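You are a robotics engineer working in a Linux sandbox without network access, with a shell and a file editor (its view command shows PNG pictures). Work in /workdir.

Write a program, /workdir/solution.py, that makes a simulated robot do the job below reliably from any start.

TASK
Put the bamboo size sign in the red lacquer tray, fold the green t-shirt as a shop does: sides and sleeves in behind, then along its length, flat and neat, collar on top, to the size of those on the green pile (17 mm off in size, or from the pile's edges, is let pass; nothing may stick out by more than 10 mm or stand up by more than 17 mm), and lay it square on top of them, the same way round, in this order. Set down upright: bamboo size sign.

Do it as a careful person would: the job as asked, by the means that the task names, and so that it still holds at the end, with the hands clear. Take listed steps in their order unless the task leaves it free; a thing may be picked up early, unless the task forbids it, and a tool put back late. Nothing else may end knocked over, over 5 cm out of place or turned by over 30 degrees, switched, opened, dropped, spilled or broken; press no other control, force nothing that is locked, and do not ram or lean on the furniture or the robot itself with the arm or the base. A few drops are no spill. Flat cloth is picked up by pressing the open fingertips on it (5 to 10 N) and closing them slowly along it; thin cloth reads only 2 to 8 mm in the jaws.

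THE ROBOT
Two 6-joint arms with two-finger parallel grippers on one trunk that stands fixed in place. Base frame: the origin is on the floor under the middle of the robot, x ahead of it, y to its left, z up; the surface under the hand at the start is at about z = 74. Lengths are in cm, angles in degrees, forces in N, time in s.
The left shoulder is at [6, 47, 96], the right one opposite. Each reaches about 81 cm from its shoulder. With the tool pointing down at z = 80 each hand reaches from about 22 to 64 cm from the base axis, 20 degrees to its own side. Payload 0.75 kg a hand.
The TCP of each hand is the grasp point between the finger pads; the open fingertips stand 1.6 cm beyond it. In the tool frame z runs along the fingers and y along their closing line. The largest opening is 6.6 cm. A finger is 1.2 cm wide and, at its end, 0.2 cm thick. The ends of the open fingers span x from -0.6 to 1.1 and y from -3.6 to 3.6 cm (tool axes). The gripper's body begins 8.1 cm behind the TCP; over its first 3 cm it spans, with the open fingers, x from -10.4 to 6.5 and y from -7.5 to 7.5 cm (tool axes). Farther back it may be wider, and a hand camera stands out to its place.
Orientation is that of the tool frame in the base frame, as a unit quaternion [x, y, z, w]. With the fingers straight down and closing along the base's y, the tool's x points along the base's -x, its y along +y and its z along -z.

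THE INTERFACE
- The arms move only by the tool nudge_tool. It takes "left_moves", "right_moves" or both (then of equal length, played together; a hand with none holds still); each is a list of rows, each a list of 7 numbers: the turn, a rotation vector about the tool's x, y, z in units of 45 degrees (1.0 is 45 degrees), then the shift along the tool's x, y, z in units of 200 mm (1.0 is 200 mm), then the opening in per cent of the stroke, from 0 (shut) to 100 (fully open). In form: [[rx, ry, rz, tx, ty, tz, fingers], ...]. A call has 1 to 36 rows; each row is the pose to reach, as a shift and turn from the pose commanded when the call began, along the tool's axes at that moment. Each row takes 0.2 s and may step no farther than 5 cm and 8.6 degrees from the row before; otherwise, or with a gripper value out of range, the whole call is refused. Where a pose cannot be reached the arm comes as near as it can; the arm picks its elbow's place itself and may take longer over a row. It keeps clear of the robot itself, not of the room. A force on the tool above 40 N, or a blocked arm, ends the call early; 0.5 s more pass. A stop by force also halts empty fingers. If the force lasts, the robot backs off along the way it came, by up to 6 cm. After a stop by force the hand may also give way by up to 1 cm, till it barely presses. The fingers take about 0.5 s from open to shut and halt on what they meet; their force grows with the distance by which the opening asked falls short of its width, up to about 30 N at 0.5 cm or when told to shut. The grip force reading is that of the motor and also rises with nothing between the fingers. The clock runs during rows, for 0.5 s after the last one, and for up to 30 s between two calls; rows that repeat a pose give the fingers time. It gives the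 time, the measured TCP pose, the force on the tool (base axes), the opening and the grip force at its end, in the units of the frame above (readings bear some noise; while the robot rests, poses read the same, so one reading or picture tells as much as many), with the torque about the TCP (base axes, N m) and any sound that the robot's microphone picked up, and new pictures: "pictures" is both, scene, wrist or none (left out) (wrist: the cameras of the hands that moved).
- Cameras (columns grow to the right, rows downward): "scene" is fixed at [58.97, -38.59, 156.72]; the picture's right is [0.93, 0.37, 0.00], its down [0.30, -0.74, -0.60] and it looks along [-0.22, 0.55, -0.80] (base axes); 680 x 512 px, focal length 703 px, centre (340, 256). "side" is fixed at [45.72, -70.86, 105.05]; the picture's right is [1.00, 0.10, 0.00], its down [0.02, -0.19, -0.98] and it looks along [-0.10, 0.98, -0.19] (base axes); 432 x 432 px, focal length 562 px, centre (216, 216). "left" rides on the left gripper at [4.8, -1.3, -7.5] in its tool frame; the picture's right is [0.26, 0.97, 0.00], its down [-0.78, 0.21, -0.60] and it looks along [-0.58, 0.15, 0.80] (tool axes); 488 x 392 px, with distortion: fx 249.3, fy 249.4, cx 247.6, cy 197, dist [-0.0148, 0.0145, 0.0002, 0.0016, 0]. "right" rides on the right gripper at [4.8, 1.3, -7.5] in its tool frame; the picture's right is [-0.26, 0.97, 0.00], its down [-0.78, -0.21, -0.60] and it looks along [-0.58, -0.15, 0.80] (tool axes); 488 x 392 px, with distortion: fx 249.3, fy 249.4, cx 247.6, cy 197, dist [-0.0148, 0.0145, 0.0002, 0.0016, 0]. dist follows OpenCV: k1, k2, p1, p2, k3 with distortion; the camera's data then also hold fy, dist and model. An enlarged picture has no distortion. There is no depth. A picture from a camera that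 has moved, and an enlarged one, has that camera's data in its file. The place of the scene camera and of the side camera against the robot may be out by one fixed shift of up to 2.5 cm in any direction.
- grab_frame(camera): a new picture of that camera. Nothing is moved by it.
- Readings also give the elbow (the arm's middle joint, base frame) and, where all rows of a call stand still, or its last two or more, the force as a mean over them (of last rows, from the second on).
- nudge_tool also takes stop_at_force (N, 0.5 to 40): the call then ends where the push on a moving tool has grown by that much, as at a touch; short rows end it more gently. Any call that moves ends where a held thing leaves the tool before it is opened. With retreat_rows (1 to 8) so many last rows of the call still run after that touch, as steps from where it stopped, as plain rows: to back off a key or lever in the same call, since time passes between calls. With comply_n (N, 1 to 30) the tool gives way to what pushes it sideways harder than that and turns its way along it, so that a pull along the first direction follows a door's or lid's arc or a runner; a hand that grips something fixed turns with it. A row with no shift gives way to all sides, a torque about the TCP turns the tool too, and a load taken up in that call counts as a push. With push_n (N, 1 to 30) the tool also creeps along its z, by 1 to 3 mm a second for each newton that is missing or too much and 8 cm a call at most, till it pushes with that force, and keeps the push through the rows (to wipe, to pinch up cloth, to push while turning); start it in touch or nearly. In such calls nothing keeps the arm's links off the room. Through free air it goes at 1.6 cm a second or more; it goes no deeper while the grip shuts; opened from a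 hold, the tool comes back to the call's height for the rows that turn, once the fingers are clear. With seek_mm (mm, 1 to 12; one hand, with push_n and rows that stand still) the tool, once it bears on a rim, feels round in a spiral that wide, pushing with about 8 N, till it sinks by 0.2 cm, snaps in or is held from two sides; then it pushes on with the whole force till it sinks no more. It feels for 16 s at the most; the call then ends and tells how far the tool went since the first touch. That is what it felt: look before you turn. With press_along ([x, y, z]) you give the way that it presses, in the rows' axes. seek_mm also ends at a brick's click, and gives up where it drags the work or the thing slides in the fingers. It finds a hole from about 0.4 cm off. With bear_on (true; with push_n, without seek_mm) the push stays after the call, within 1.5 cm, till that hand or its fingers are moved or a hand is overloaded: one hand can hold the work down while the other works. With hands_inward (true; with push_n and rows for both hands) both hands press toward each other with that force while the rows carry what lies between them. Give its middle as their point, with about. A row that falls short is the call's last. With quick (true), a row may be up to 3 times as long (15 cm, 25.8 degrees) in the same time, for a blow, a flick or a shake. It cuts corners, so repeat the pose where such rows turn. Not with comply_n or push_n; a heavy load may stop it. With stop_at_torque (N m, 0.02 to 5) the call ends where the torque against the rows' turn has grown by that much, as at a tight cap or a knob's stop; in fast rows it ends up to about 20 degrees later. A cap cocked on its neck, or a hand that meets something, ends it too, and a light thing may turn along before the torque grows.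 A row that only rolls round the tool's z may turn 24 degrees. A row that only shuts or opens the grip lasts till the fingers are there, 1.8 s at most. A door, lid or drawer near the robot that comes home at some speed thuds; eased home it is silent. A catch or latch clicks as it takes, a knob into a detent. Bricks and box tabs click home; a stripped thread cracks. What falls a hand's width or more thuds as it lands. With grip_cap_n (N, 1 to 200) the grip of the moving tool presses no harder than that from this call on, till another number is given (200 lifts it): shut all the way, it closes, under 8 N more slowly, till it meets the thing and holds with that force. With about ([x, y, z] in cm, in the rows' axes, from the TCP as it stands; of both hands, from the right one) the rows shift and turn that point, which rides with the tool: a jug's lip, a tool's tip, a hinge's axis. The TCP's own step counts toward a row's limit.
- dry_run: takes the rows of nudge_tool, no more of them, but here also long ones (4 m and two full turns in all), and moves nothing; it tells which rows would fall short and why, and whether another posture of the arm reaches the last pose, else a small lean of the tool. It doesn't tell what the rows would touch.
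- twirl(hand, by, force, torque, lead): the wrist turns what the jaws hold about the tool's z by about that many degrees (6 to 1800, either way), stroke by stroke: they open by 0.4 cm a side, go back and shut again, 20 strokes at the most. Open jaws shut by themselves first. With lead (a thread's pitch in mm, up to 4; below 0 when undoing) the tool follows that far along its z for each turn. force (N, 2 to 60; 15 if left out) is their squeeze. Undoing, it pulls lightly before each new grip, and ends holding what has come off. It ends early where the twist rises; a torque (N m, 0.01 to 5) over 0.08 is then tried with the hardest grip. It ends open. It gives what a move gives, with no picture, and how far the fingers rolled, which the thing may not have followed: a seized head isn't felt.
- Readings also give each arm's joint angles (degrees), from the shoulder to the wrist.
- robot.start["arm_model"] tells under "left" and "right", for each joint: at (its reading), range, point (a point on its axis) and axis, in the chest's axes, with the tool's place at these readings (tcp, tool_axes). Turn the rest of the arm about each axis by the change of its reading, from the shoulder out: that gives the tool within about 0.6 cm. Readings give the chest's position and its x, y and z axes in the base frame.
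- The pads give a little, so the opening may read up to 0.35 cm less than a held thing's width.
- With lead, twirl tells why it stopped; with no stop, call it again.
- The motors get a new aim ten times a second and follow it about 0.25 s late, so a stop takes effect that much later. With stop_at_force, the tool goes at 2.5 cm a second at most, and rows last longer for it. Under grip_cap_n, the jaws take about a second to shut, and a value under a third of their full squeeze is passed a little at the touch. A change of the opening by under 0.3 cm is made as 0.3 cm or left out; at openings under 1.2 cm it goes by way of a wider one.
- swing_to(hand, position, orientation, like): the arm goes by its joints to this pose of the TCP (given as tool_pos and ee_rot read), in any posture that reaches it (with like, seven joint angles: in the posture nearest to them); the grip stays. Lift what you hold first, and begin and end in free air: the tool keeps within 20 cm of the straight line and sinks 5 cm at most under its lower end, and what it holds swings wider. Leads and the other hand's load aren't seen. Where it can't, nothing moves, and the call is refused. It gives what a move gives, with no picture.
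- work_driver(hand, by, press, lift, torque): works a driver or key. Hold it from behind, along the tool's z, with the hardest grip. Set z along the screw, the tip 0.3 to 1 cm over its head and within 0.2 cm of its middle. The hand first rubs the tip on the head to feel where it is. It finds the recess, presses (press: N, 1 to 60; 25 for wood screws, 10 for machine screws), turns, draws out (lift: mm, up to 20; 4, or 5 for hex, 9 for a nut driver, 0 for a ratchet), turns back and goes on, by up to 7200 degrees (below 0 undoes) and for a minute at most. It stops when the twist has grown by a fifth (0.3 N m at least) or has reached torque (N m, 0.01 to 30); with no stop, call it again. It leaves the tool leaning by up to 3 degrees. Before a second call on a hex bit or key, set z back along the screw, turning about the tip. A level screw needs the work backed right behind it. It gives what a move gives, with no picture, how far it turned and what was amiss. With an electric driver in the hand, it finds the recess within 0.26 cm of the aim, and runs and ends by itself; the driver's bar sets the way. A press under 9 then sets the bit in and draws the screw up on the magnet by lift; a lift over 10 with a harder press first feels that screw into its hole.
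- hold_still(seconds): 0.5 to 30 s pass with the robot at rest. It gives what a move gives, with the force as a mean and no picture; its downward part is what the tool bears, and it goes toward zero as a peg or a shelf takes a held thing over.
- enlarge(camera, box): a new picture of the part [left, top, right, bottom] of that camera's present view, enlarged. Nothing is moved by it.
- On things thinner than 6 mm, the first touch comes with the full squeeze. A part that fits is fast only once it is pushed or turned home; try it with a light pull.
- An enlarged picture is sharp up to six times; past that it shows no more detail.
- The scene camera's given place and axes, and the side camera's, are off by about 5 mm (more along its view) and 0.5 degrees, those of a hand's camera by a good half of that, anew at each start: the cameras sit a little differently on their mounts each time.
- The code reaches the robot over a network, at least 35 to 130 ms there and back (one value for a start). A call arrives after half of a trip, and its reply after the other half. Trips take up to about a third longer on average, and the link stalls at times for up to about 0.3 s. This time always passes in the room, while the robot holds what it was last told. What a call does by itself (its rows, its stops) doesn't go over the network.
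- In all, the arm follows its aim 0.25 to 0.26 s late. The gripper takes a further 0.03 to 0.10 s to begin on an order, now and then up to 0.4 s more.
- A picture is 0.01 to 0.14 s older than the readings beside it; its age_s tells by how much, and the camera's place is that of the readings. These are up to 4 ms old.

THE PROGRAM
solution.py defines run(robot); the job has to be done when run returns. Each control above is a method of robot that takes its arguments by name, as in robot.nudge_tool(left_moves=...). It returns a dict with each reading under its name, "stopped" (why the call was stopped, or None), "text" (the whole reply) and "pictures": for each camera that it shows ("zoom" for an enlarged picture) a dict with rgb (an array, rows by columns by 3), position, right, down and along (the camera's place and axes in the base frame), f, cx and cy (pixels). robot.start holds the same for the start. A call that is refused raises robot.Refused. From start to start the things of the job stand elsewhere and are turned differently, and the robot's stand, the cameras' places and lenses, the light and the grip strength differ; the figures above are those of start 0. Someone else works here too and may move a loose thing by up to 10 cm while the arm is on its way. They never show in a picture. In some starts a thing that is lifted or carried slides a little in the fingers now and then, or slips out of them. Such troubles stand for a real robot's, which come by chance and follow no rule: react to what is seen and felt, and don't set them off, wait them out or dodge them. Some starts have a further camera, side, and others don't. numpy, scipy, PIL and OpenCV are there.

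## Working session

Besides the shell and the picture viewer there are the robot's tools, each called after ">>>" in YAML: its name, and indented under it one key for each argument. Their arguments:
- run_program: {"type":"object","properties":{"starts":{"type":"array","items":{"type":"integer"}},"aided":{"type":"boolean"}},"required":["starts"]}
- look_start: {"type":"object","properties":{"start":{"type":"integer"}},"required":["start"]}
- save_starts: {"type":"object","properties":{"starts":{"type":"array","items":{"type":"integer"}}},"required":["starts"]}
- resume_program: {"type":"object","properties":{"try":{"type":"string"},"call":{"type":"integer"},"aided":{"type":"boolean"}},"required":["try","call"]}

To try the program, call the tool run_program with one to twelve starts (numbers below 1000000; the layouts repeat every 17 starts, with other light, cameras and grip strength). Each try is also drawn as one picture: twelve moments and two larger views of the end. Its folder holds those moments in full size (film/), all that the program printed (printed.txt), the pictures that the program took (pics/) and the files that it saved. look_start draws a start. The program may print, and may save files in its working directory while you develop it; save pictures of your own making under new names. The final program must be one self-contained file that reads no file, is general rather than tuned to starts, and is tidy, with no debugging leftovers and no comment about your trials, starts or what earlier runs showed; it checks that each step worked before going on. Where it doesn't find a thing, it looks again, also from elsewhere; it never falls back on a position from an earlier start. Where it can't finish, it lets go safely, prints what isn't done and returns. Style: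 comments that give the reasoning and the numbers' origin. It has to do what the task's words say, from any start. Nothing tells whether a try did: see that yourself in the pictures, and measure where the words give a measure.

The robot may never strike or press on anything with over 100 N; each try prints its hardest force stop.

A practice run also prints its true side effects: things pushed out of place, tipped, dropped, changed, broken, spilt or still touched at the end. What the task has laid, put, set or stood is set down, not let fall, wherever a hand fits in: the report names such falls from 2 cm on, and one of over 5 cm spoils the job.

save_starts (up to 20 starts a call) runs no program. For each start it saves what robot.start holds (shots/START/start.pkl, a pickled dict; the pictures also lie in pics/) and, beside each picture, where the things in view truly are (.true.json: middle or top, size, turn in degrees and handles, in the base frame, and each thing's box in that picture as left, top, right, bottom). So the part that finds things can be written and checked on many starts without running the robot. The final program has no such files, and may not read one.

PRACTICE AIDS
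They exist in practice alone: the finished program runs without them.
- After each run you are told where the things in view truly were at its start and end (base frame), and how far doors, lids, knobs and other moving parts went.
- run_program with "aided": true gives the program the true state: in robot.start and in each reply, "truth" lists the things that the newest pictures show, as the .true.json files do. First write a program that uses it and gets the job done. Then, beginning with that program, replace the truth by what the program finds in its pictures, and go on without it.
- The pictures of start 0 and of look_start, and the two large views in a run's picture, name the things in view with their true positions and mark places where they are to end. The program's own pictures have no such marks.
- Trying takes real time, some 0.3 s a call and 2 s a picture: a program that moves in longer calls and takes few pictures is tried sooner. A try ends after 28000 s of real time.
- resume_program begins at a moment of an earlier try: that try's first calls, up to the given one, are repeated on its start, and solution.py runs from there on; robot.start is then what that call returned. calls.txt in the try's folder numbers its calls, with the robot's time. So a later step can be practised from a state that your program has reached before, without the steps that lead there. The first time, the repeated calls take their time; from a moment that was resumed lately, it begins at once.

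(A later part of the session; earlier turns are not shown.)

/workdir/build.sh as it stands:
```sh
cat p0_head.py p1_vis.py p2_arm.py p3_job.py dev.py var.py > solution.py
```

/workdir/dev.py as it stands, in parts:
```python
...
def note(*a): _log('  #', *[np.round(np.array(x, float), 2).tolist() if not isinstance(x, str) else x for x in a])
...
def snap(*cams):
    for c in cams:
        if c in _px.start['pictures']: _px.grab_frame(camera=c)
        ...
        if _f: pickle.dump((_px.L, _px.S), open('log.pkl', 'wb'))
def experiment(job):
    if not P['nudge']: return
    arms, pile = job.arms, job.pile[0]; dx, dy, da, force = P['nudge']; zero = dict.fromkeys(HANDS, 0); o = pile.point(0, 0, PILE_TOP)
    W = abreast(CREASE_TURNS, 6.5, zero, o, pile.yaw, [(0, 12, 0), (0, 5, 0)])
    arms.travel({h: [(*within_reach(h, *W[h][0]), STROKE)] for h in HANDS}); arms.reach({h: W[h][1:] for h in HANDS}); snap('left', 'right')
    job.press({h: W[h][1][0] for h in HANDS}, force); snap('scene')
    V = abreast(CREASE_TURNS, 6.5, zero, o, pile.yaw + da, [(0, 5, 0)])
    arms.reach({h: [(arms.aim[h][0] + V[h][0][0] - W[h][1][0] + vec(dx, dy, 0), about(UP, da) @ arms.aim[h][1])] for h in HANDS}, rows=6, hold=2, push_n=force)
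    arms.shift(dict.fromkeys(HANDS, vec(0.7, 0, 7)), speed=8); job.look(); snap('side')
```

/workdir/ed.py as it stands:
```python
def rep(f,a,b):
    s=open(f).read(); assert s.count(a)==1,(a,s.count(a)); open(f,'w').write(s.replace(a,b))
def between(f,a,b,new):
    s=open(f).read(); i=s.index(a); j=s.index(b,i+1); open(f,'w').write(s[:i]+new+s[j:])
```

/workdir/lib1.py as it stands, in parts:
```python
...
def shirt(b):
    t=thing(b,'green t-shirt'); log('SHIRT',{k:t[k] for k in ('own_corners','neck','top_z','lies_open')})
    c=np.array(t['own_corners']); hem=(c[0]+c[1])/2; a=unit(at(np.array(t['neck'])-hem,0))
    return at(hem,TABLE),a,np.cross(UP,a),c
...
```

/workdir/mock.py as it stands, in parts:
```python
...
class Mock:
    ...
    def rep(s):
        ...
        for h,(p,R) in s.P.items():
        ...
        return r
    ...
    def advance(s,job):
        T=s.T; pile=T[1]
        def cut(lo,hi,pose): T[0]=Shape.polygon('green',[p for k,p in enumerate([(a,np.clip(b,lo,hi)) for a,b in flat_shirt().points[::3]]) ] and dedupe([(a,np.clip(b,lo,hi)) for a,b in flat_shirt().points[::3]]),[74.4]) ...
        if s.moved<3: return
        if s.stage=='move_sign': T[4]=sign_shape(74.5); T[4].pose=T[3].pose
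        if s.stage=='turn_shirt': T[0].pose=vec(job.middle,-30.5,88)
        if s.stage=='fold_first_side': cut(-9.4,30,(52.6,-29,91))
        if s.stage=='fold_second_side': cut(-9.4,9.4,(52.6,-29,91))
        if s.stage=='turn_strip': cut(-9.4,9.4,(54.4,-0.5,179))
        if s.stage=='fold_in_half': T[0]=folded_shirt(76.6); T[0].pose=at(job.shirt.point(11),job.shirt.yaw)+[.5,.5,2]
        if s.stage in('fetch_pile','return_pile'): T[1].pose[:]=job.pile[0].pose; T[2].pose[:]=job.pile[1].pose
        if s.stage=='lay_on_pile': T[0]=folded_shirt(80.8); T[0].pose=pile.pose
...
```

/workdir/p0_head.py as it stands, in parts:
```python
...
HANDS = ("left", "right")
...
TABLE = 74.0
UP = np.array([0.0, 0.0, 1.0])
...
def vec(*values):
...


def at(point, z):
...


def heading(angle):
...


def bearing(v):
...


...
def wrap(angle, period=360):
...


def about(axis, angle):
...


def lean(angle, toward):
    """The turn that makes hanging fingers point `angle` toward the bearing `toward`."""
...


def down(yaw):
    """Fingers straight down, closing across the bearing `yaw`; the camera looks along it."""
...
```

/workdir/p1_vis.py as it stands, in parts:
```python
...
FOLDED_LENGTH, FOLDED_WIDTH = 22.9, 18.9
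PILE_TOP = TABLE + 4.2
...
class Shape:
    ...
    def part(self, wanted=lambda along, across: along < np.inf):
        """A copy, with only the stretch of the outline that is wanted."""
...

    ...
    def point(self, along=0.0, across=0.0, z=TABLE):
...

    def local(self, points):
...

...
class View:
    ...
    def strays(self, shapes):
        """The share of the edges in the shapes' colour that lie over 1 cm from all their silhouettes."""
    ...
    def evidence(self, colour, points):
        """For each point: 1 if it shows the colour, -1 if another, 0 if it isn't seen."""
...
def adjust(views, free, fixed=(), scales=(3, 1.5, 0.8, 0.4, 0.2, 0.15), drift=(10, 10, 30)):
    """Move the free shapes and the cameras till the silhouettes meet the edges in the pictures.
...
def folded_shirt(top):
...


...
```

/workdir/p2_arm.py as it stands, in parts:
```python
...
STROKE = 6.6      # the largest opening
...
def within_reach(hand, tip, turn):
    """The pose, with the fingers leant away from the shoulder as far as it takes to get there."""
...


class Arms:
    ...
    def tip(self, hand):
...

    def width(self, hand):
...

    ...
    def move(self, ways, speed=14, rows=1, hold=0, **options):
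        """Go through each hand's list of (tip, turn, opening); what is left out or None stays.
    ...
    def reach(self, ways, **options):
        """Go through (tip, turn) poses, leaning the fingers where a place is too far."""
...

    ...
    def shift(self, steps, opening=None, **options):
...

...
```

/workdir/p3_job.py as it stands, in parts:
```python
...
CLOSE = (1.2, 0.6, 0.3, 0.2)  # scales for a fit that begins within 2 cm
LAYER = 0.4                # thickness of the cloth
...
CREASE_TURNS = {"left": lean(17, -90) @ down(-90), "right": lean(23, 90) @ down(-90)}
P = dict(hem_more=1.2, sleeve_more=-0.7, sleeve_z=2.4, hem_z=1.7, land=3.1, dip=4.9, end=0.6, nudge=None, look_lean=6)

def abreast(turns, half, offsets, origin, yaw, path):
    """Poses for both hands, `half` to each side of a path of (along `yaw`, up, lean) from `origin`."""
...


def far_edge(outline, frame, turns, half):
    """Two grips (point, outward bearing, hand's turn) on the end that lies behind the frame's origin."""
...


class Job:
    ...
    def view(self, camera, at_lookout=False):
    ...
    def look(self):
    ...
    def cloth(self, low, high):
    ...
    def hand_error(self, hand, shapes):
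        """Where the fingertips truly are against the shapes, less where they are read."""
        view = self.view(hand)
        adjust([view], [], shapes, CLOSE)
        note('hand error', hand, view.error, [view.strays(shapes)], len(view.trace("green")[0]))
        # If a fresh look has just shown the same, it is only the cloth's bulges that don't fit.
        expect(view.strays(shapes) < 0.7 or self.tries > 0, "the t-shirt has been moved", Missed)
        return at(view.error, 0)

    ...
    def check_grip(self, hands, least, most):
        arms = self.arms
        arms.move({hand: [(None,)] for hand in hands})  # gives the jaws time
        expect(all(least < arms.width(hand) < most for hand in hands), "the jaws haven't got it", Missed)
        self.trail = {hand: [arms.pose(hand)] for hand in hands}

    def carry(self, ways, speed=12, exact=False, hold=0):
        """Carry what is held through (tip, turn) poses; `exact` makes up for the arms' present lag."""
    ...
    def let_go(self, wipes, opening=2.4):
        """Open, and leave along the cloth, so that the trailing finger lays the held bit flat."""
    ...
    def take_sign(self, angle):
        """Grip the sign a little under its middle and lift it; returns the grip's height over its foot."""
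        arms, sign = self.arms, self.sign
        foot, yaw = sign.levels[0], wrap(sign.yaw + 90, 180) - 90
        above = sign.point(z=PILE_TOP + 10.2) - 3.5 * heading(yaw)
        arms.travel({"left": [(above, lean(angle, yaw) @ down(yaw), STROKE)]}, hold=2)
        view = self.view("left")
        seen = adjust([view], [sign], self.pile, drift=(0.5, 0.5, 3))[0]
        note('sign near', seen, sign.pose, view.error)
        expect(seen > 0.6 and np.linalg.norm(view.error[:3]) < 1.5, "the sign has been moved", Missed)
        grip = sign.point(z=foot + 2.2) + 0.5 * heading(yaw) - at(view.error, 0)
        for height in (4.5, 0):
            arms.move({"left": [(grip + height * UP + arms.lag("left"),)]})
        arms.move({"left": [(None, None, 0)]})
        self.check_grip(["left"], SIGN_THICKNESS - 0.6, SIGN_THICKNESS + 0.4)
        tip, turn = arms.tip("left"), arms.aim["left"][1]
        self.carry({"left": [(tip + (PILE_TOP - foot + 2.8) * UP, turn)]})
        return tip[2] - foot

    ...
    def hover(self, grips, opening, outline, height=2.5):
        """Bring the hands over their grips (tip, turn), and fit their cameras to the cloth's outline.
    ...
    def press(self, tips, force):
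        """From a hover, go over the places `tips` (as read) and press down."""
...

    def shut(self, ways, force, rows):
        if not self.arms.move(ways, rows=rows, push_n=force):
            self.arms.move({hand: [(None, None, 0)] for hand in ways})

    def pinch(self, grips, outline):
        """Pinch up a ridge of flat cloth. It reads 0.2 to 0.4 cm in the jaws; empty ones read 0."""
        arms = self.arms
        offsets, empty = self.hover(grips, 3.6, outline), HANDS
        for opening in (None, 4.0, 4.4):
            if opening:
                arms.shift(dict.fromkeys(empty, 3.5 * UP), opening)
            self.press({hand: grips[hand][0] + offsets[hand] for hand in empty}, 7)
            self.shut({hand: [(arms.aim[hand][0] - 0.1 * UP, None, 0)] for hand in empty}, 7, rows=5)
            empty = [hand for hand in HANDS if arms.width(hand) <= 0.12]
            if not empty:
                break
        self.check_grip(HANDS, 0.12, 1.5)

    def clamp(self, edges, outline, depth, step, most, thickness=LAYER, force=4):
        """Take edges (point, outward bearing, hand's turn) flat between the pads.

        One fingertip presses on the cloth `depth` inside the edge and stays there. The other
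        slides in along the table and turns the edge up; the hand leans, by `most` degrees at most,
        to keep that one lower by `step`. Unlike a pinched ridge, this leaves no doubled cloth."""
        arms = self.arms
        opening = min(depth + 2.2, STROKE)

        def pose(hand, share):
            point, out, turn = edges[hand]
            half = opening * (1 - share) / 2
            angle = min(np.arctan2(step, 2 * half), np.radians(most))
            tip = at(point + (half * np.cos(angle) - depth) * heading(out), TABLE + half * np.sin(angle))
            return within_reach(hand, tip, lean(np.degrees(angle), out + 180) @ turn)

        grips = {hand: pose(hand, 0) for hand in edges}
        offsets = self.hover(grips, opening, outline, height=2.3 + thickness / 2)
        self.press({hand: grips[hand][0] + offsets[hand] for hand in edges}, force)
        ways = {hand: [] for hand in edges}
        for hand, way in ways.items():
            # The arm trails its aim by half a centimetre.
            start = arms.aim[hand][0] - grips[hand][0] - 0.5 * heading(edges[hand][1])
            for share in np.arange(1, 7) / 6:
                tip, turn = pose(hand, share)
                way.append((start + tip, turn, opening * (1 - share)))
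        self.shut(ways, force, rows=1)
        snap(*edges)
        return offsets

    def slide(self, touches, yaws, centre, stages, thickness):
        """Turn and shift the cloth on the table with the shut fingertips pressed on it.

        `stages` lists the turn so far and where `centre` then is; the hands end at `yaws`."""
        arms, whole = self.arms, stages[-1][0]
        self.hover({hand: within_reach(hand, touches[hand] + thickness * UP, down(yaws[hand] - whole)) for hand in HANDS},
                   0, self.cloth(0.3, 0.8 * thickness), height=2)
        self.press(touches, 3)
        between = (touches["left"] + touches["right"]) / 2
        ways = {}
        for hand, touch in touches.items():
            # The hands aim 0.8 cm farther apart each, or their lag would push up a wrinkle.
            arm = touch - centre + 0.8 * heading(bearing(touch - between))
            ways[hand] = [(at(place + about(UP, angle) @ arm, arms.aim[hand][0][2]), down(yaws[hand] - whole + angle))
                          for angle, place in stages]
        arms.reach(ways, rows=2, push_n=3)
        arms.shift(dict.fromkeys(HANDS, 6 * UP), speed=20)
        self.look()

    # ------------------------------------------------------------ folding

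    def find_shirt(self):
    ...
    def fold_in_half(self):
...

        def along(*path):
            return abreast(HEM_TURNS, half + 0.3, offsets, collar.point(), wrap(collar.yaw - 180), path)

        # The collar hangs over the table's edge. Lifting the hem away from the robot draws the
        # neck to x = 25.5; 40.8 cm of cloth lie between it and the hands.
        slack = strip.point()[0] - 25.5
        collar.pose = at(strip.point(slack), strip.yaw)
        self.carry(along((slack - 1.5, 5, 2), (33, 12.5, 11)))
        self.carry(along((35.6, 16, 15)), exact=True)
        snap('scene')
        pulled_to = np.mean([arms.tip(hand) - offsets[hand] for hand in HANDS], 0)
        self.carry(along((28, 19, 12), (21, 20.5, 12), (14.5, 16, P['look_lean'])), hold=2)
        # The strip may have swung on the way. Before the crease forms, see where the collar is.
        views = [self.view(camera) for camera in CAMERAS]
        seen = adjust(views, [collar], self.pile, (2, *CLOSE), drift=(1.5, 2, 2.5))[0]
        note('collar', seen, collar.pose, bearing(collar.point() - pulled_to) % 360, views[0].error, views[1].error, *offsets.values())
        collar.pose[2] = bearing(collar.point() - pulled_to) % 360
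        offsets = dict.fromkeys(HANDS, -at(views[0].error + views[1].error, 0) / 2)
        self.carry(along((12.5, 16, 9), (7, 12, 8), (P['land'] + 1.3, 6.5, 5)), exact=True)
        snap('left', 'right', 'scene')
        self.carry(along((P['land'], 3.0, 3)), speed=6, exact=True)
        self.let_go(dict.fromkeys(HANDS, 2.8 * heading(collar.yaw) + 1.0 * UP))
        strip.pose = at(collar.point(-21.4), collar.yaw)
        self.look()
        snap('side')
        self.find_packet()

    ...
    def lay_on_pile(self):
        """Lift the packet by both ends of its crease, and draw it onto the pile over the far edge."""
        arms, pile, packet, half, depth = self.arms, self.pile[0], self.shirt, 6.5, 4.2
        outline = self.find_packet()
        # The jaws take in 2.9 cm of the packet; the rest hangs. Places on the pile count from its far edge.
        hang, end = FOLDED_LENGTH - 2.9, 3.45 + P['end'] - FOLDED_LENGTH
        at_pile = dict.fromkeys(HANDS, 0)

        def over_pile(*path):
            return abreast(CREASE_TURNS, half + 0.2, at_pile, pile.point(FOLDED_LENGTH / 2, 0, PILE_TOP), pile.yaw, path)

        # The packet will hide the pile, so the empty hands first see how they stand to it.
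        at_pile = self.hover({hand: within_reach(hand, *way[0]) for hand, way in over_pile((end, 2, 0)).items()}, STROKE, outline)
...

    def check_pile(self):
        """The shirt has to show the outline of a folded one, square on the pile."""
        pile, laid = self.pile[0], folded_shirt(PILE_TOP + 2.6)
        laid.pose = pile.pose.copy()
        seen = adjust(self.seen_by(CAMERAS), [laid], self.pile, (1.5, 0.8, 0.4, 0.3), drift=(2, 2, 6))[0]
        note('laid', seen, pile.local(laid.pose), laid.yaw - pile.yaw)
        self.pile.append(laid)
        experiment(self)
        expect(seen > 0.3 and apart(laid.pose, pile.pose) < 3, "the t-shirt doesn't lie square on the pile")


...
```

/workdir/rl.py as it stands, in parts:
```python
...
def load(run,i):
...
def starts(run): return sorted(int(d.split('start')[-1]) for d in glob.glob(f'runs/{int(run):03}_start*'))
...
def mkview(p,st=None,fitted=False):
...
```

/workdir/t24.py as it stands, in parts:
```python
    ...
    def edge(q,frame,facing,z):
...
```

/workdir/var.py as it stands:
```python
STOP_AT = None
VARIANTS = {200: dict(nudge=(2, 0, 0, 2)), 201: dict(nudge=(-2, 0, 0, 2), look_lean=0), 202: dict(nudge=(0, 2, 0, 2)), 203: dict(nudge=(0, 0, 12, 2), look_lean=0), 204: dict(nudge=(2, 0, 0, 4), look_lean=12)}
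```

View /workdir/v/a.jpg

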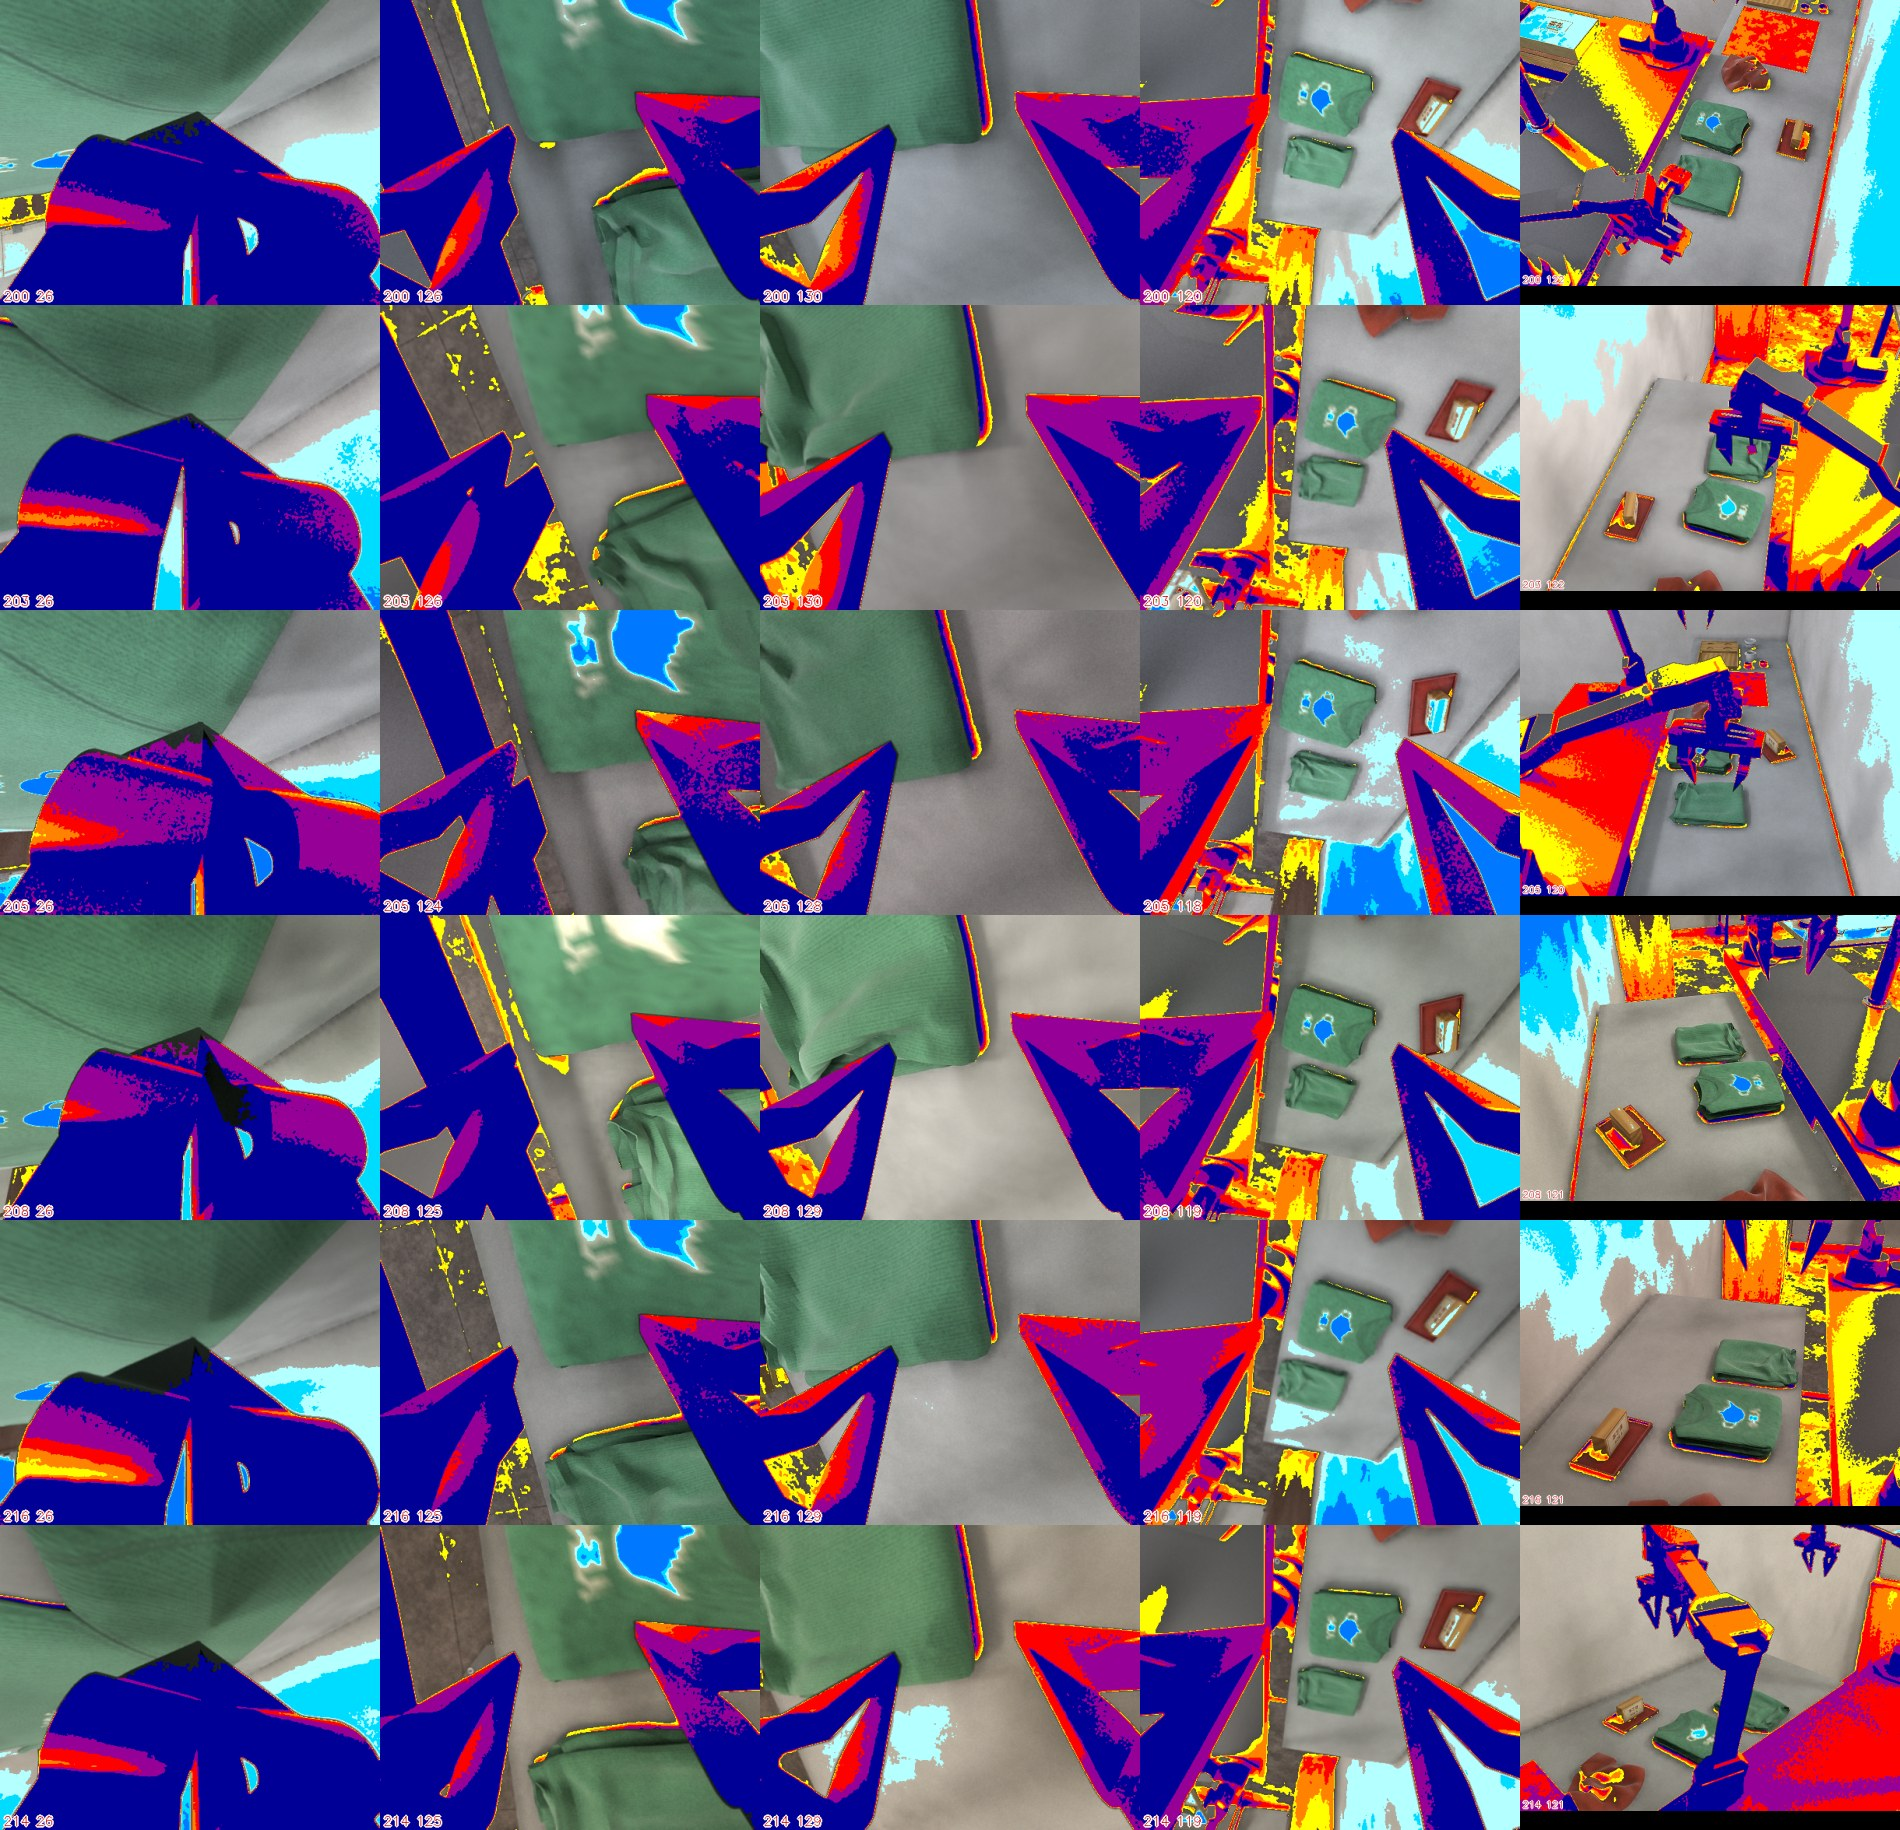

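```bash
cd /workdir && cp p1_vis.py old/p1_vis_017.py && python3 - <<'E'
from ed import *
between('p1_vis.py','        self.white =','        self.hidden[:3]','''        # The robot is black, and hides what is behind it. Dark bands under 1 cm wide are shadows.
        dark = (np.maximum(r, g) < 0.48) & ~self.masks["green"] & ~self.masks["red"] & ~self.masks["wood"]
        band = max(5, int(picture["f"] / (picture["position"][2] - TABLE)) | 1)
        solid = cv2.erode(dark.astype(np.uint8), np.ones((band, band)), borderValue=0)
        self.hidden = cv2.dilate(dark * cv2.dilate(solid, np.ones((band, band)), iterations=3), np.ones((9, 9))) > 0
''')
E
python3 t24.py 17 16 2>&1 | tail -30
```

```text
  arrmean = um.true_divide(arrmean, div, out=arrmean,
numpy/_core/_methods.py:214: RuntimeWarning: invalid value encountered in scalar divide
  ret = ret.dtype.type(ret / rcount)
200 hover pile [-0.   0.1] crease [ 0.1 -0.6] release [-0.1  0.2] | sum -0.1  actual -1.0 (-1.4 -0.5) g -4.1 h -7.7
201 hover pile [-0.1 -0.3] crease [-0.4 -0.8] release [-0.2 -0.3] | sum -0.8  actual -0.4 (-0.6 -0.2) g -3.9 h -7.5
202 hover pile [-0.4 -0.4] crease [-0.4 -1.3] release [-0.5 -0.4] | sum -1.3  actual -0.1 (-0.8 0.5) g -3.0 h -7.4
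203 hover pile [-0.1 -0.8] crease [-0.8 -0.4] release [-0.2 -0.7] | sum -1.1  actual -1.0 (-1.7 -0.2) g -3.8 h -7.4
204 hover pile [-0.6 -0.3] crease [-0.8  0.1] release [-0.6 -0.2] | sum -0.8  actual -0.2 (-0.6 0.2) g -3.8 h -7.3
205 hover pile [-0.2 -0.7] crease [-0.2 -0.6] release [-0.2 -0.6] | sum -0.8  actual 0.3 (0.1 0.4) g -3.6 h -7.2
206 hover pile [-0.7 -0.6] crease [ 0.  -0.5] release [-0.6 -0.5] | sum -0.8  actual 0.4 (0.0 0.7) g -3.7 h -7.0
208 hover pile [-1.  -0.5] crease [-0.2 -0.7] release [-1.1 -0.4] | sum -1.2  actual -0.7 (-0.8 -0.7) g -3.3 h -6.2
214 hover pile [-0.2 -0.8] crease [-0.7 -0.8] release [-0.3 -0.8] | sum -1.3  actual -0.3 (-0.8 0.1) g -3.2 h -7.0
216 hover pile [-0.1 -0.6] crease [-0.8 -0.8] release [-0.1 -0.6] | sum -1.2  actual -1.2 (-1.5 -0.8) g -3.6 h -7.4
[0.5  0.21 0.23 0.21 0.32 0.39] resid 0.6 0.61
100 an edge of the t-shirt is not where it should be
102 an edge of the t-shirt is not where it should be
103 an edge of the t-shirt is not where it should be
104 an edge of the t-shirt is not where it should be
105 an edge of the t-shirt is not where it should be
106 an edge of the t-shirt is not where it should be
107 an edge of the t-shirt is not where it should be
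108 an edge of the t-shirt is not where it should be
109 an edge of the t-shirt is not where it should be
110 the t-shirt is not in sight
112 an edge of the t-shirt is not where it should be
Traceback (most recent call last):
  File "/workdir/t24.py", line 28, in <module>
    R=np.array(R); print(R.std(0).round(2),'resid',(R[:,0]-R[:,2]-R[:,3]).std().round(2),(R[:,0]-R[:,2]-R[:,1]).std().round(2))
                                                    ~^^^^^
IndexError: too many indices for array: array is 1-dimensional, but 2 were indexed
```

```bash
cd /workdir && cat > t26.py <<'E'
from rl import *
def pot(v,grey,frame,z):
    r,g,b=cv2.split(cv2.GaussianBlur(v.picture['rgb'].astype(np.float32),(0,0),.9)/grey)
    v.masks['print']=(r>.8)&(v.strength['green']<0)
    a,c=np.mgrid[-6:8:.1,-6:6:.1]; pts=frame.point(0,0,z)+a[...,None]*heading(frame.yaw)+c[...,None]*heading(frame.yaw+90)
    e=v.evidence('print',pts); d=cv2.distanceTransform((e>0).astype(np.uint8),cv2.DIST_L2,0)*.1
    w=d>d.max()-.4; return a[w].mean(),c[w].mean(),d.max()
run=int(sys.argv[1]); R=[]
for i in starts(run):
    L,S,P=load(run,i); K={s[0]:s for s in S}
    if 'check_pile' not in K: continue
    def T(k,n='green t-shirt'): return [t for p in P if p['k']<=k for t in p['truth'] or [] if t['name']==n and (n[0]=='g' or t['centre'][2]>76)][-1]
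    st=K['lay_on_pile'][2]; q=[q for q in P if q['who'].endswith('lay_on_pile.snap') and q['c']=='scene'][int(sys.argv[2])]
    p=T(q['k'],'folded green t-shirt'); tp_=folded_shirt(PILE_TOP); tp_.pose=at(p['centre'],p['yaw']+90); pile=folded_shirt(PILE_TOP); pile.pose=st['poses'][3]
    v=mkview(q,st,True); a,c,d=pot(v,st['grey']['scene'],pile,PILE_TOP+2.4); n=tp_.local(np.array(T(q['k'])['neck']))
    q0=[x for x in P if x['k']<=K['lay_on_pile'][1] and x['c']=='scene'][-1]; a0,c0,d0=pot(mkview(q0,st,True),st['grey']['scene'],pile,PILE_TOP-.2)
    print(i,np.round(q['cam']['position']),'pot %.1f %.1f r %.1f | neck %.1f %.1f | diff %.1f %.1f | pile pot %.1f %.1f r %.1f'%(a,c,d,*n,n[0]-a,n[1]-c,a0,c0,d0))
E
python3 t26.py 17 3
```

```text
200 [ 60. -59. 186.] pot -2.8 0.1 r 1.9 | neck 7.2 -0.2 | diff 10.0 -0.3 | pile pot -0.6 -0.2 r 2.4
201 [ 57. -36. 159.] pot -2.6 0.7 r 2.1 | neck 7.8 0.1 | diff 10.4 -0.6 | pile pot -0.7 -0.2 r 2.4
202 [ 51. -38. 157.] pot -1.3 0.2 r 2.3 | neck 9.1 0.0 | diff 10.4 -0.2 | pile pot -0.7 -0.3 r 2.4
203 [ 27.  93. 177.] pot 1.0 -0.0 r 0.3 | neck 7.2 1.2 | diff 6.2 1.3 | pile pot -0.9 0.3 r 2.4
204 [ 31. 116. 153.] pot -1.2 1.0 r 2.1 | neck 9.0 0.7 | diff 10.3 -0.3 | pile pot -0.9 0.6 r 2.4
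205 [ 42. -89. 158.] pot 0.2 0.0 r 2.3 | neck 10.2 1.0 | diff 10.0 1.0 | pile pot 1.0 -0.0 r 0.2
206 [ -8.  39. 159.] pot -1.2 -0.1 r 1.9 | neck 10.1 1.0 | diff 11.3 1.1 | pile pot -1.3 0.0 r 2.5
208 [ 51.  84. 139.] pot -1.6 -0.6 r 2.2 | neck 9.5 -1.6 | diff 11.1 -1.0 | pile pot -1.3 0.5 r 2.4
214 [-32.  87. 148.] pot -1.3 3.1 r 0.9 | neck 9.1 2.0 | diff 10.4 -1.2 | pile pot -1.2 0.4 r 2.4
216 [ 27.  86. 134.] pot -2.9 1.4 r 2.1 | neck 7.4 3.0 | diff 10.3 1.6 | pile pot -0.9 0.5 r 2.4
```

```bash
cd /workdir && python3 - <<'E'
from rl import *
for run,i in ((17,205),(17,206),(17,214),(17,216)):
    L,S,P=load(run,i)
    T=[t for p in P for t in p['truth'] or [] if t['name']=='green t-shirt'][-1]
    print({k:v for k,v in T.items() if k not in('box','boxes')} if i==205 else T.get('size'))
print([t for p in P for t in p['truth'] or [] if t['name']=='folded green t-shirt'][-1])
E
python3 t22.py 17 | cut -c1-36; grep -h "# packet" runs/017_start20[0-5]/log.txt | cut -c1-120 | awk 'NR%2==0'
```

```text
{'name': 'green t-shirt', 'centre': [31.6, 30.4, 79.3], 'corners': [[42.5, 39.0, 78.5], [22.5, 38.7, 80.0], [22.7, 21.9, 79.3], [43.5, 22.5, 79.4]], 'top_z': 81.2, 'own_corners': [[41.7, 32.1, 79.1], [41.3, 27.3, 79.0], [33.4, 37.5, 79.5], [35.8, 24.2, 79.5]], 'lies_open': 0.27, 'neck': [43.5, 30.2, 78.3]}
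None
None
None
{'name': 'folded green t-shirt', 'centre': [40.1, 29.6, 75.0], 'size': [18.9, 22.9, 2.1], 'yaw': -91.0, 'tilt': 0, 'foot_top_z': [73.8, 76.2]}
200 crease skew -0.8 grip skew -0.8 
201 crease skew 0.2 grip skew -0.4 |
202 crease skew -0.9 grip skew -0.6 
203 crease skew 1.1 grip skew 0.9 | 
204 crease skew 0.4 grip skew 0.5 | 
205 crease skew -0.6 grip skew -0.4 
206 crease skew -1.2 grip skew -1.6 
208 crease skew -0.9 grip skew -1.0 
214 crease skew -0.4 grip skew -0.8 
216 crease skew -0.4 grip skew -0.2 
  # packet [47.65, 0.92, 182.53] [9.02, 8.89] [9.0, 9.19] [-0.14, 0.14] [20.93, -0.04]
  # packet [47.44, 0.73, 182.76] [9.11, 8.8] [9.12, 9.29] [-0.23, 0.23] [21.33, 0.14]
  # packet [49.88, -0.74, 178.75] [9.07, 9.05] [9.05, 9.55] [-0.24, 0.24] [21.02, 0.9]
  # packet [47.05, -1.05, 181.08] [9.2, 9.27] [9.15, 9.86] [-0.28, 0.29] [21.21, 0.63]
  # packet [47.85, -1.56, 176.21] [9.07, 8.51] [9.06, 9.22] [-0.35, 0.35] [21.21, 0.32]
  # packet [48.29, -1.17, 181.02] [8.66, 8.39] [8.6, 8.92] [-0.25, 0.25] [22.33, -0.06]
```

```bash
cd /workdir && python3 - <<'E'
from ed import *
f='p3_job.py'
rep(f,"land=3.1, dip=4.9, end=0.6, nudge=None, look_lean=6","land=4.3, gain=0.8, back=12")
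rep(f,"P['look_lean']","6")
rep(f,"self.carry(along((35.6, 16, 15)), exact=True)\n        snap('scene')\n","self.carry(along((34.6, 16, 15)), exact=True)\n")
rep(f,"(33, 12.5, 11)","(32, 12.5, 11)")
rep(f,"collar.point(-21.4)","collar.point(-21.9)")
rep(f,"view.strays(shapes) < 0.7 or","view.strays(shapes) < 0.85 or")
between(f,'        """Pinch up a ridge','    def clamp','''        """Pinch up a ridge of the flat shirt. Its front and back together read 0.27 to 0.42 cm
        in the jaws, the front alone 0.2."""
        arms = self.arms
        offsets, empty = self.hover(grips, 3.6, outline), HANDS
        for opening, force in ((3.6, 7), (4.0, 8), (4.4, 9), (4.4, 10)):
            if force > 7:
                arms.move({hand: [(None, None, opening)] for hand in empty})
                arms.shift(dict.fromkeys(empty, 3.5 * UP))
            self.press({hand: grips[hand][0] + offsets[hand] for hand in empty}, force)
            self.shut({hand: [(arms.aim[hand][0] - 0.1 * UP, None, 0)] for hand in empty}, force, rows=5)
            empty = [hand for hand in HANDS if arms.width(hand) <= 0.25]
            if not empty:
                break
        self.check_grip(HANDS, 0.25 if self.tries < 2 else 0.12, 1.5)

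''')
between(f,'    def shut(self','    def pinch','''    def shut(self, ways, force, rows):
        self.arms.move(ways, rows=rows, push_n=force)
        self.arms.move({hand: [(None, None, 0)] for hand in ways})  # gives the jaws time

''')
rep(f,"        arms.move({hand: [(None,)] for hand in hands})  # gives the jaws time\n","")
rep(f,'''arms.move({"left": [(None, None, 0)]})''','''arms.move({"left": [(None, None, 0)]}, hold=2)''')
between(f,'        arms, whole = self.arms, stages[-1][0]','        arms.reach(ways, rows=2, push_n=3)','''        arms, whole = self.arms, stages[-1][0]

        def pose(hand, tip, angle):
            # Toward the back of the table the hand leans, to keep its body off the wall.
            return tip, lean(np.interp(tip[0] - self.middle, (14, 20), (0, 28)), 0) @ down(yaws[hand] - whole + angle)

        self.hover({hand: within_reach(hand, *pose(hand, touches[hand] + thickness * UP, 0)) for hand in HANDS},
                   0, self.cloth(0.3, 0.8 * thickness), height=2)
        self.press(touches, 3)
        between = (touches["left"] + touches["right"]) / 2
        ways = {}
        for hand, touch in touches.items():
            # The hands aim 0.8 cm farther apart each, or their lag would push up a wrinkle.
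            arm = touch - centre + 0.8 * heading(bearing(touch - between))
            ways[hand] = [pose(hand, at(place + about(UP, angle) @ arm, arms.aim[hand][0][2]), angle)
                          for angle, place in stages]
''')
between(f,'        # The jaws take in 2.9 cm','    def check_pile','''        # The jaws take in 4.4 cm of the packet; the rest hangs. Places on the pile count from its far edge.
        hang, at_pile = FOLDED_LENGTH - 4.4, dict.fromkeys(HANDS, 0)

        def over_pile(*path):
            return abreast(CREASE_TURNS, half + 0.2, at_pile, pile.point(FOLDED_LENGTH / 2, 0, PILE_TOP), pile.yaw, path)

        # The packet will hide the pile, so the empty hands first see how they stand to it.
        at_pile = self.hover({hand: within_reach(hand, *way[0]) for hand, way in over_pile((-hang, 2, 0)).items()}, STROKE, outline)
        at_packet = self.clamp(far_edge(outline, packet, CREASE_TURNS, half), outline, depth,
                               step=1.3, most=28, thickness=12 * LAYER, force=5)
        # Both halves together read 0.7 to 1 cm; the upper one alone would let the packet fall open.
        self.check_grip(HANDS, 0.55 if self.tries < 2 else 0.15, 2.5)
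        lift = ((-0.5, 4, -20), (-2, 13, -5), (-2, 20, 0), (2, PILE_TOP - TABLE + hang + 4, 0))
        self.carry(abreast(CREASE_TURNS, half + 0.2, at_packet, packet.point(depth), wrap(packet.yaw - 180), lift), speed=10)
        # The packet dips behind the pile, whose edge combs the hem half flat under it. The hands then
        # circle that edge at 15 cm, so that the collar end still juts out where it is well seen.
        self.carry(over_pile((3.5, hang + 4, 0), (3, hang, 0)), speed=10)
        self.carry(over_pile((2.7, 15.1, 0), (-1, 15.3, 0)), speed=10, exact=True)
        self.carry(over_pile((-5.5, 14.4, 0)), speed=8, exact=True)
        snap('side', 'scene')
        self.carry(over_pile((-10.3, 11, 3)), speed=8, exact=True)
        snap('side', 'scene')
        self.carry(over_pile((-13.2, 7, 7), (-14.3, 3.8, P['back'])), speed=8, exact=True, hold=1)
        snap('side', 'left', 'right')
        end = folded_shirt(PILE_TOP + 2).part(lambda along, across: along > 7.5)
        end.pose = at(pile.point(3.7), pile.yaw)
        seen = adjust([self.view("scene")], [end], self.pile, CLOSE, drift=(1, 1, 3))[0]
        beyond, aside = pile.local(end.point(10)) - (10, 0)
        note('end', seen, beyond, aside, end.yaw - pile.yaw)
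        # The hands draw the packet the rest of the way, and turn it till its collar is in the middle.
        twist = np.clip(-P['gain'] * np.degrees(aside / hang), -7, 7)
        rest = np.clip(beyond, 1.7, 5.7) + 0.3
        self.carry(abreast(CREASE_TURNS, half + 0.2, at_pile, pile.point(FOLDED_LENGTH / 2 - 14.3, 0, PILE_TOP), pile.yaw + twist,
                           ((-1, 3.2, 6), (-rest, 2.2, -8))), speed=5, exact=True)
        snap('side', 'scene', 'left', 'right')
        self.let_go(dict.fromkeys(HANDS, -3.2 * heading(pile.yaw) + 0.6 * UP), opening=3)
        snap('side', 'scene')
        # A light pat flattens the two corners that were held.
        arms.reach(over_pile((3.4 - FOLDED_LENGTH, 6, -5)))
        arms.shift(dict.fromkeys(HANDS, -3 * UP), 2, rows=3, hold=5, push_n=4)
        arms.shift(dict.fromkeys(HANDS, vec(0.7, 0, 7)), speed=8)
        snap('left', 'right')
        self.look()
        snap('side')

''')
rep(f,"        experiment(self)\n","")
s=open('dev.py').read(); open('dev.py','w').write(s[:s.index('def experiment')])
rep('mock.py',"cut(-9.4,30,(52.6,-29,91))","cut(-9.4,30,(55.8,-29,93))")
rep('mock.py',"cut(-9.4,9.4,(52.6,-29,91))","cut(-9.4,9.4,(55.8,-29,93))")
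open('var.py','w').write("STOP_AT = None\nVARIANTS = {}\n")
E
sh build.sh; for i in 0 8 10; do python3 mock.py q $i & done; wait; grep -h "# strip" runs/017_start2*/log.txt | cut -c1-40 | awk 'NR%4==1'; grep -A12 "attempt.lay_on_pile.check_grip" runs/017_start20[1-3]/log.txt | grep lag | cut -c18-
```

```text
0 sim time 175 {'move_sign l wall': 1.3, 'turn_strip hands': 0.3, 'turn_strip l platform': 1.7, 'fold_in_half l table': 1.2, 'fold_in_half l platform': 1.2, 'fold_in_half l pile': 1.4, 'fold_in_half r table': 1.7, 'fold_in_half r platform': 1.2, 'lay_on_pile hands': 1.3, 'lay_on_pile l pile': 0.3}
10 sim time 175 {'fold_in_half l table': 1.3, 'fold_in_half l platform': 1.2, 'fold_in_half l pile': 0.3, 'fold_in_half r table': 1.7, 'fold_in_half r platform': 1.2, 'lay_on_pile hands': 1.2, 'lay_on_pile l pile': 0.3, 'lay_on_pile r reach': 0.6}
8 sim time 175 {'turn_shirt l platform': 1.1, 'turn_shirt r platform': 1.3, 'fold_second_side l wall': 0.7, 'fold_second_side r wall': -1.3, 'turn_strip hands': -0.3, 'turn_strip l platform': 1.7, 'turn_strip r table': 0.8, 'fold_in_half l table': 1.2, 'fold_in_half l wall': 1.4, 'fold_in_half l platform': 1.2, 'fold_in_half r table': 1.7, 'fold_in_half r wall': 1.7, 'fold_in_half r platform': 1.2, 'fetch_pile l platform': 1.8, 'lay_on_pile hands': 1.2, 'lay_on_pile l pile': 1.4}
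  # strip [55.4, -29.55, 92.67] [17.06, 
  # strip [54.97, -28.55, 92.56] [16.74,
  # strip [56.93, -29.24, 93.86] [16.37,
  # strip [55.81, -29.01, 92.75] [16.96,
  # strip [56.13, -29.35, 93.6] [16.57, 
  # strip [57.19, -29.91, 93.52] [16.38,
  # strip [56.33, -28.53, 93.13] [16.65,
  # strip [56.38, -28.19, 93.29] [16.93,
  # strip [56.23, -28.73, 92.05] [16.42,
  # strip [56.24, -28.74, 92.26] [16.41,
  # strip [55.65, 0.2, 182.91] [15.63, 1
  # strip [54.04, -0.44, 181.44] [16.26,
/log.txt-  # lag [0.01, 1.37, 0.83] [0.18, 0.38, 1.24]
/log.txt-  # lag [0.09, 1.46, 0.5] [0.27, 0.51, 1.54]
/log.txt-  # lag [-0.18, 1.04, 0.72] [0.2, 0.41, 3.03]
/log.txt-  # lag [-0.23, 1.04, 0.48] [0.22, 0.61, 2.83]
/log.txt-  # lag [-0.52, 1.2, -0.04] [0.09, 0.75, 0.97]
/log.txt-  # lag [-0.63, 1.33, 1.39] [-0.27, 0.26, 0.8]
/log.txt-  # lag [-0.6, 1.51, 1.62] [0.04, 0.38, 1.59]
/log.txt-  # lag [-0.79, 0.94, 1.27] [0.12, 0.39, 3.34]
/log.txt-  # lag [-0.86, 1.1, 1.32] [0.06, 0.39, 3.16]
/log.txt-  # lag [-1.19, 1.09, 0.58] [0.08, 0.65, 1.14]
/log.txt-  # lag [0.75, 1.16, 1.06] [0.89, 0.06, 1.63]
/log.txt-  # lag [0.94, 1.21, 0.33] [0.93, 0.01, 1.0]
/log.txt-  # lag [0.61, 0.68, 1.03] [0.87, 0.08, 3.2]
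/log.txt-  # lag [0.55, 0.44, 0.43] [0.92, 0.26, 3.16]
/log.txt-  # lag [0.34, 0.46, -0.36] [0.62, 0.37, 1.24]
```

```bash
cd /workdir && for k in "fold_second_side r wall" "fold_second_side l wall" "turn_strip hands" "turn_strip r table"; do K="$k" python3 mock.py q 8 | grep -v "sim time" | awk 'NR%2==1' | cut -c1-130 | head -7 & done; wait; grep -A16 "== fold_second" runs/017_start212/log.txt | cut -c1-175; grep -A8 "== turn_strip" runs/017_start212/log.txt | cut -c1-220
```

```text
hands 1.8 ([37.8, -2.9, 73.8], [0.04, -0.06, -1.0]) ([62.7, -10.7, 73.8], [0.55, 0.05, -0.84])
hands -0.2 ([37.5, -2.8, 73.8], [0.02, -0.03, -1.0]) ([63.2, -7.3, 73.8], [0.66, 0.13, -0.74])
hands -0.3 ([35.4, -2.7, 73.8], [-0.0, 0.0, -1.0]) ([61.4, -4.0, 73.8], [0.71, 0.19, -0.68])
hands 0.1 ([32.1, -2.6, 73.8], [-0.0, 0.0, -1.0]) ([58.2, -1.7, 73.8], [0.57, 0.24, -0.79])
hands 2.4 ([28.9, -2.5, 73.8], [-0.0, 0.0, -1.0]) ([54.8, 0.6, 73.8], [0.43, 0.29, -0.85])
r wall 2.3 ([54.6, 4.9, 82.0], [0.04, -0.36, -0.93]) ([53.7, -26.2, 78.3], [-0.32, 0.03, -0.95])
r wall 1.2 ([57.6, 5.2, 79.5], [0.15, -0.44, -0.89]) ([55.3, -26.1, 77.1], [-0.27, 0.07, -0.96])
r wall 1.1 ([58.6, 5.3, 76.4], [0.2, -0.47, -0.86]) ([55.9, -26.0, 75.7], [-0.23, 0.1, -0.97])
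r wall 0.1 ([60.3, 4.9, 76.6], [0.27, -0.52, -0.81]) ([57.6, -25.8, 75.8], [-0.17, 0.13, -0.98])
r wall -1.0 ([62.2, 4.5, 79.0], [0.34, -0.57, -0.75]) ([59.6, -25.5, 78.3], [-0.09, 0.16, -0.98])
r wall -1.3 ([62.7, 4.5, 83.7], [0.34, -0.57, -0.75]) ([60.0, -25.5, 83.0], [-0.07, 0.17, -0.98])
r table 1.9 ([37.5, -2.8, 73.8], [0.02, -0.03, -1.0]) ([63.2, -7.3, 73.8], [0.66, 0.13, -0.74])
r table 0.8 ([35.4, -2.7, 73.8], [-0.0, 0.0, -1.0]) ([61.4, -4.0, 73.8], [0.71, 0.19, -0.68])
l wall 2.3 ([60.3, 4.9, 76.6], [0.27, -0.52, -0.81]) ([57.6, -25.8, 75.8], [-0.17, 0.13, -0.98])
l wall 1.2 ([62.2, 4.5, 79.0], [0.34, -0.57, -0.75]) ([59.6, -25.5, 78.3], [-0.09, 0.16, -0.98])
l wall 0.7 ([62.7, 4.5, 83.7], [0.34, -0.57, -0.75]) ([60.0, -25.5, 83.0], [-0.07, 0.17, -0.98])
== fold_second_side (after call 50) cpu=2.4
  # part [57.7, -29.16, 94.94] 1.0
  # part [57.27, -28.86, 94.75] 1.0
  # far [7.28, 9.02]
[51] clamp.hover.travel t=66.9 | l [29.8, 1.4, 83.5] F=[-4, 8, 0] w=4.59 g=0 | r [40.9, -28.3, 84.5] F=[1, 0, 2] w=4.59 g=0
[52] fold_second_side.clamp.hover t=68.3 | l [30.1, 0.8, 77.1] F=[2, -1, 4] w=4.59 g=0 | r [41.1, -28.2, 77.4] F=[1, 1, 3] w=4.59 g=0
  # hand error left [-0.51, -0.23, 0.17, -1.98, -0.37, 2.07] [0.0] 248.0
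  # hand error right [0.78, 0.34, -0.03, 0.64, 0.84, -2.12] [0.0] 163.0
[55] clamp.press.shift t=70.8 | l [30.2, 1.0, 74.2] F=[-1, 1, 8] w=4.59 g=0 | r [40.0, -28.5, 74.3] F=[-4, -3, 12] w=4.62 g=1
[56] fold_second_side.clamp.shut t=73.1 | l [32.1, 1.8, 74.1] F=[-3, 1, 8] w=0.56 g=4 | r [42.1, -28.1, 74.5] F=[-6, -2, 5] w=0.2 g=29
[59] attempt.fold_second_side.check_grip t=74.1 | l [32.2, 1.8, 74.1] F=[-4, 2, 6] w=0.56 g=4 | r [42.2, -28.1, 74.5] F=[-5, -2, 4] w=0.2 g=30
[60] fold_second_side.carry.reach t=77.1 | l [54.6, 4.1, 81.5] F=[-7, 4, 1] w=0.25 g=29 | r [51.4, -27.6, 77.8] F=[-12, -4, 1] w=0.2 g=29
  # lag [0.17, -0.22, 0.19] [0.2, 0.17, -0.2]
[61] fold_second_side.carry.reach t=78.4 | l [58.2, 4.1, 76.3] F=[-9, 6, 3] w=0.25 g=29 | r [53.3, -27.5, 75.8] F=[-8, -3, 2] w=0.2 g=30
  # ends [-0.38, -0.12, -0.07] [0.09, -0.17, 0.07]
[62] attempt.fold_second_side.let_go t=79.8 | l [58.3, 4.1, 76.4] F=[-8, 5, 2] w=2.44 g=0 | r [53.3, -27.4, 75.8] F=[-2, -1, 1] w=2.41 g=0
[64] fold_second_side.let_go.shift t=81.0 | l [62.0, 3.1, 77.1] F=[2, -1, 4] w=2.44 g=0 | r [56.7, -27.1, 76.0] F=[-14, -4, 2] w=2.41 g=0
== turn_strip (after call 70) cpu=3.0
  # find t-shirt with its sides folded in 0.85 [56.0, -28.9, 90.0]
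  # strip [56.23, -28.73, 92.05] [16.42, 16.47]
[71] slide.hover.travel t=87.8 STOP=stopped in row 8 (right hand): the force on the tool passed its limit at 40 N (the readings are from after the stop); the commanded pose is now the measured one | l [52.8, -1.0, 83.5] 
   TEXT ['stopped in row 8 (right hand): the force on the tool passed its limit at 40 N (the readings are from after the stop); the commanded pose is now the measured one']
  # MISSED a hand has met something
[72] attempt.put_back t=88.7 | l [52.6, -0.9, 83.0] F=[9, -11, -2] w=2.49 g=0 | r [58.7, -26.2, 84.7] F=[3, 1, 4] w=2.49 g=0
[73] attempt.put_back.shift t=90.1 | l [52.5, -0.8, 91.2] F=[0, -1, -4] w=2.49 g=0 | r [58.4, -26.3, 92.5] F=[0, 0, -3] w=2.49 g=0
[74] attempt.look.travel t=92.3 | l [30.7, 39.5, 115.7] F=[1, -1, -4] w=6.58 g=0 | r [39.9, -37.2, 113.7] F=[3, 2, -1] w=6.61 g=0
```

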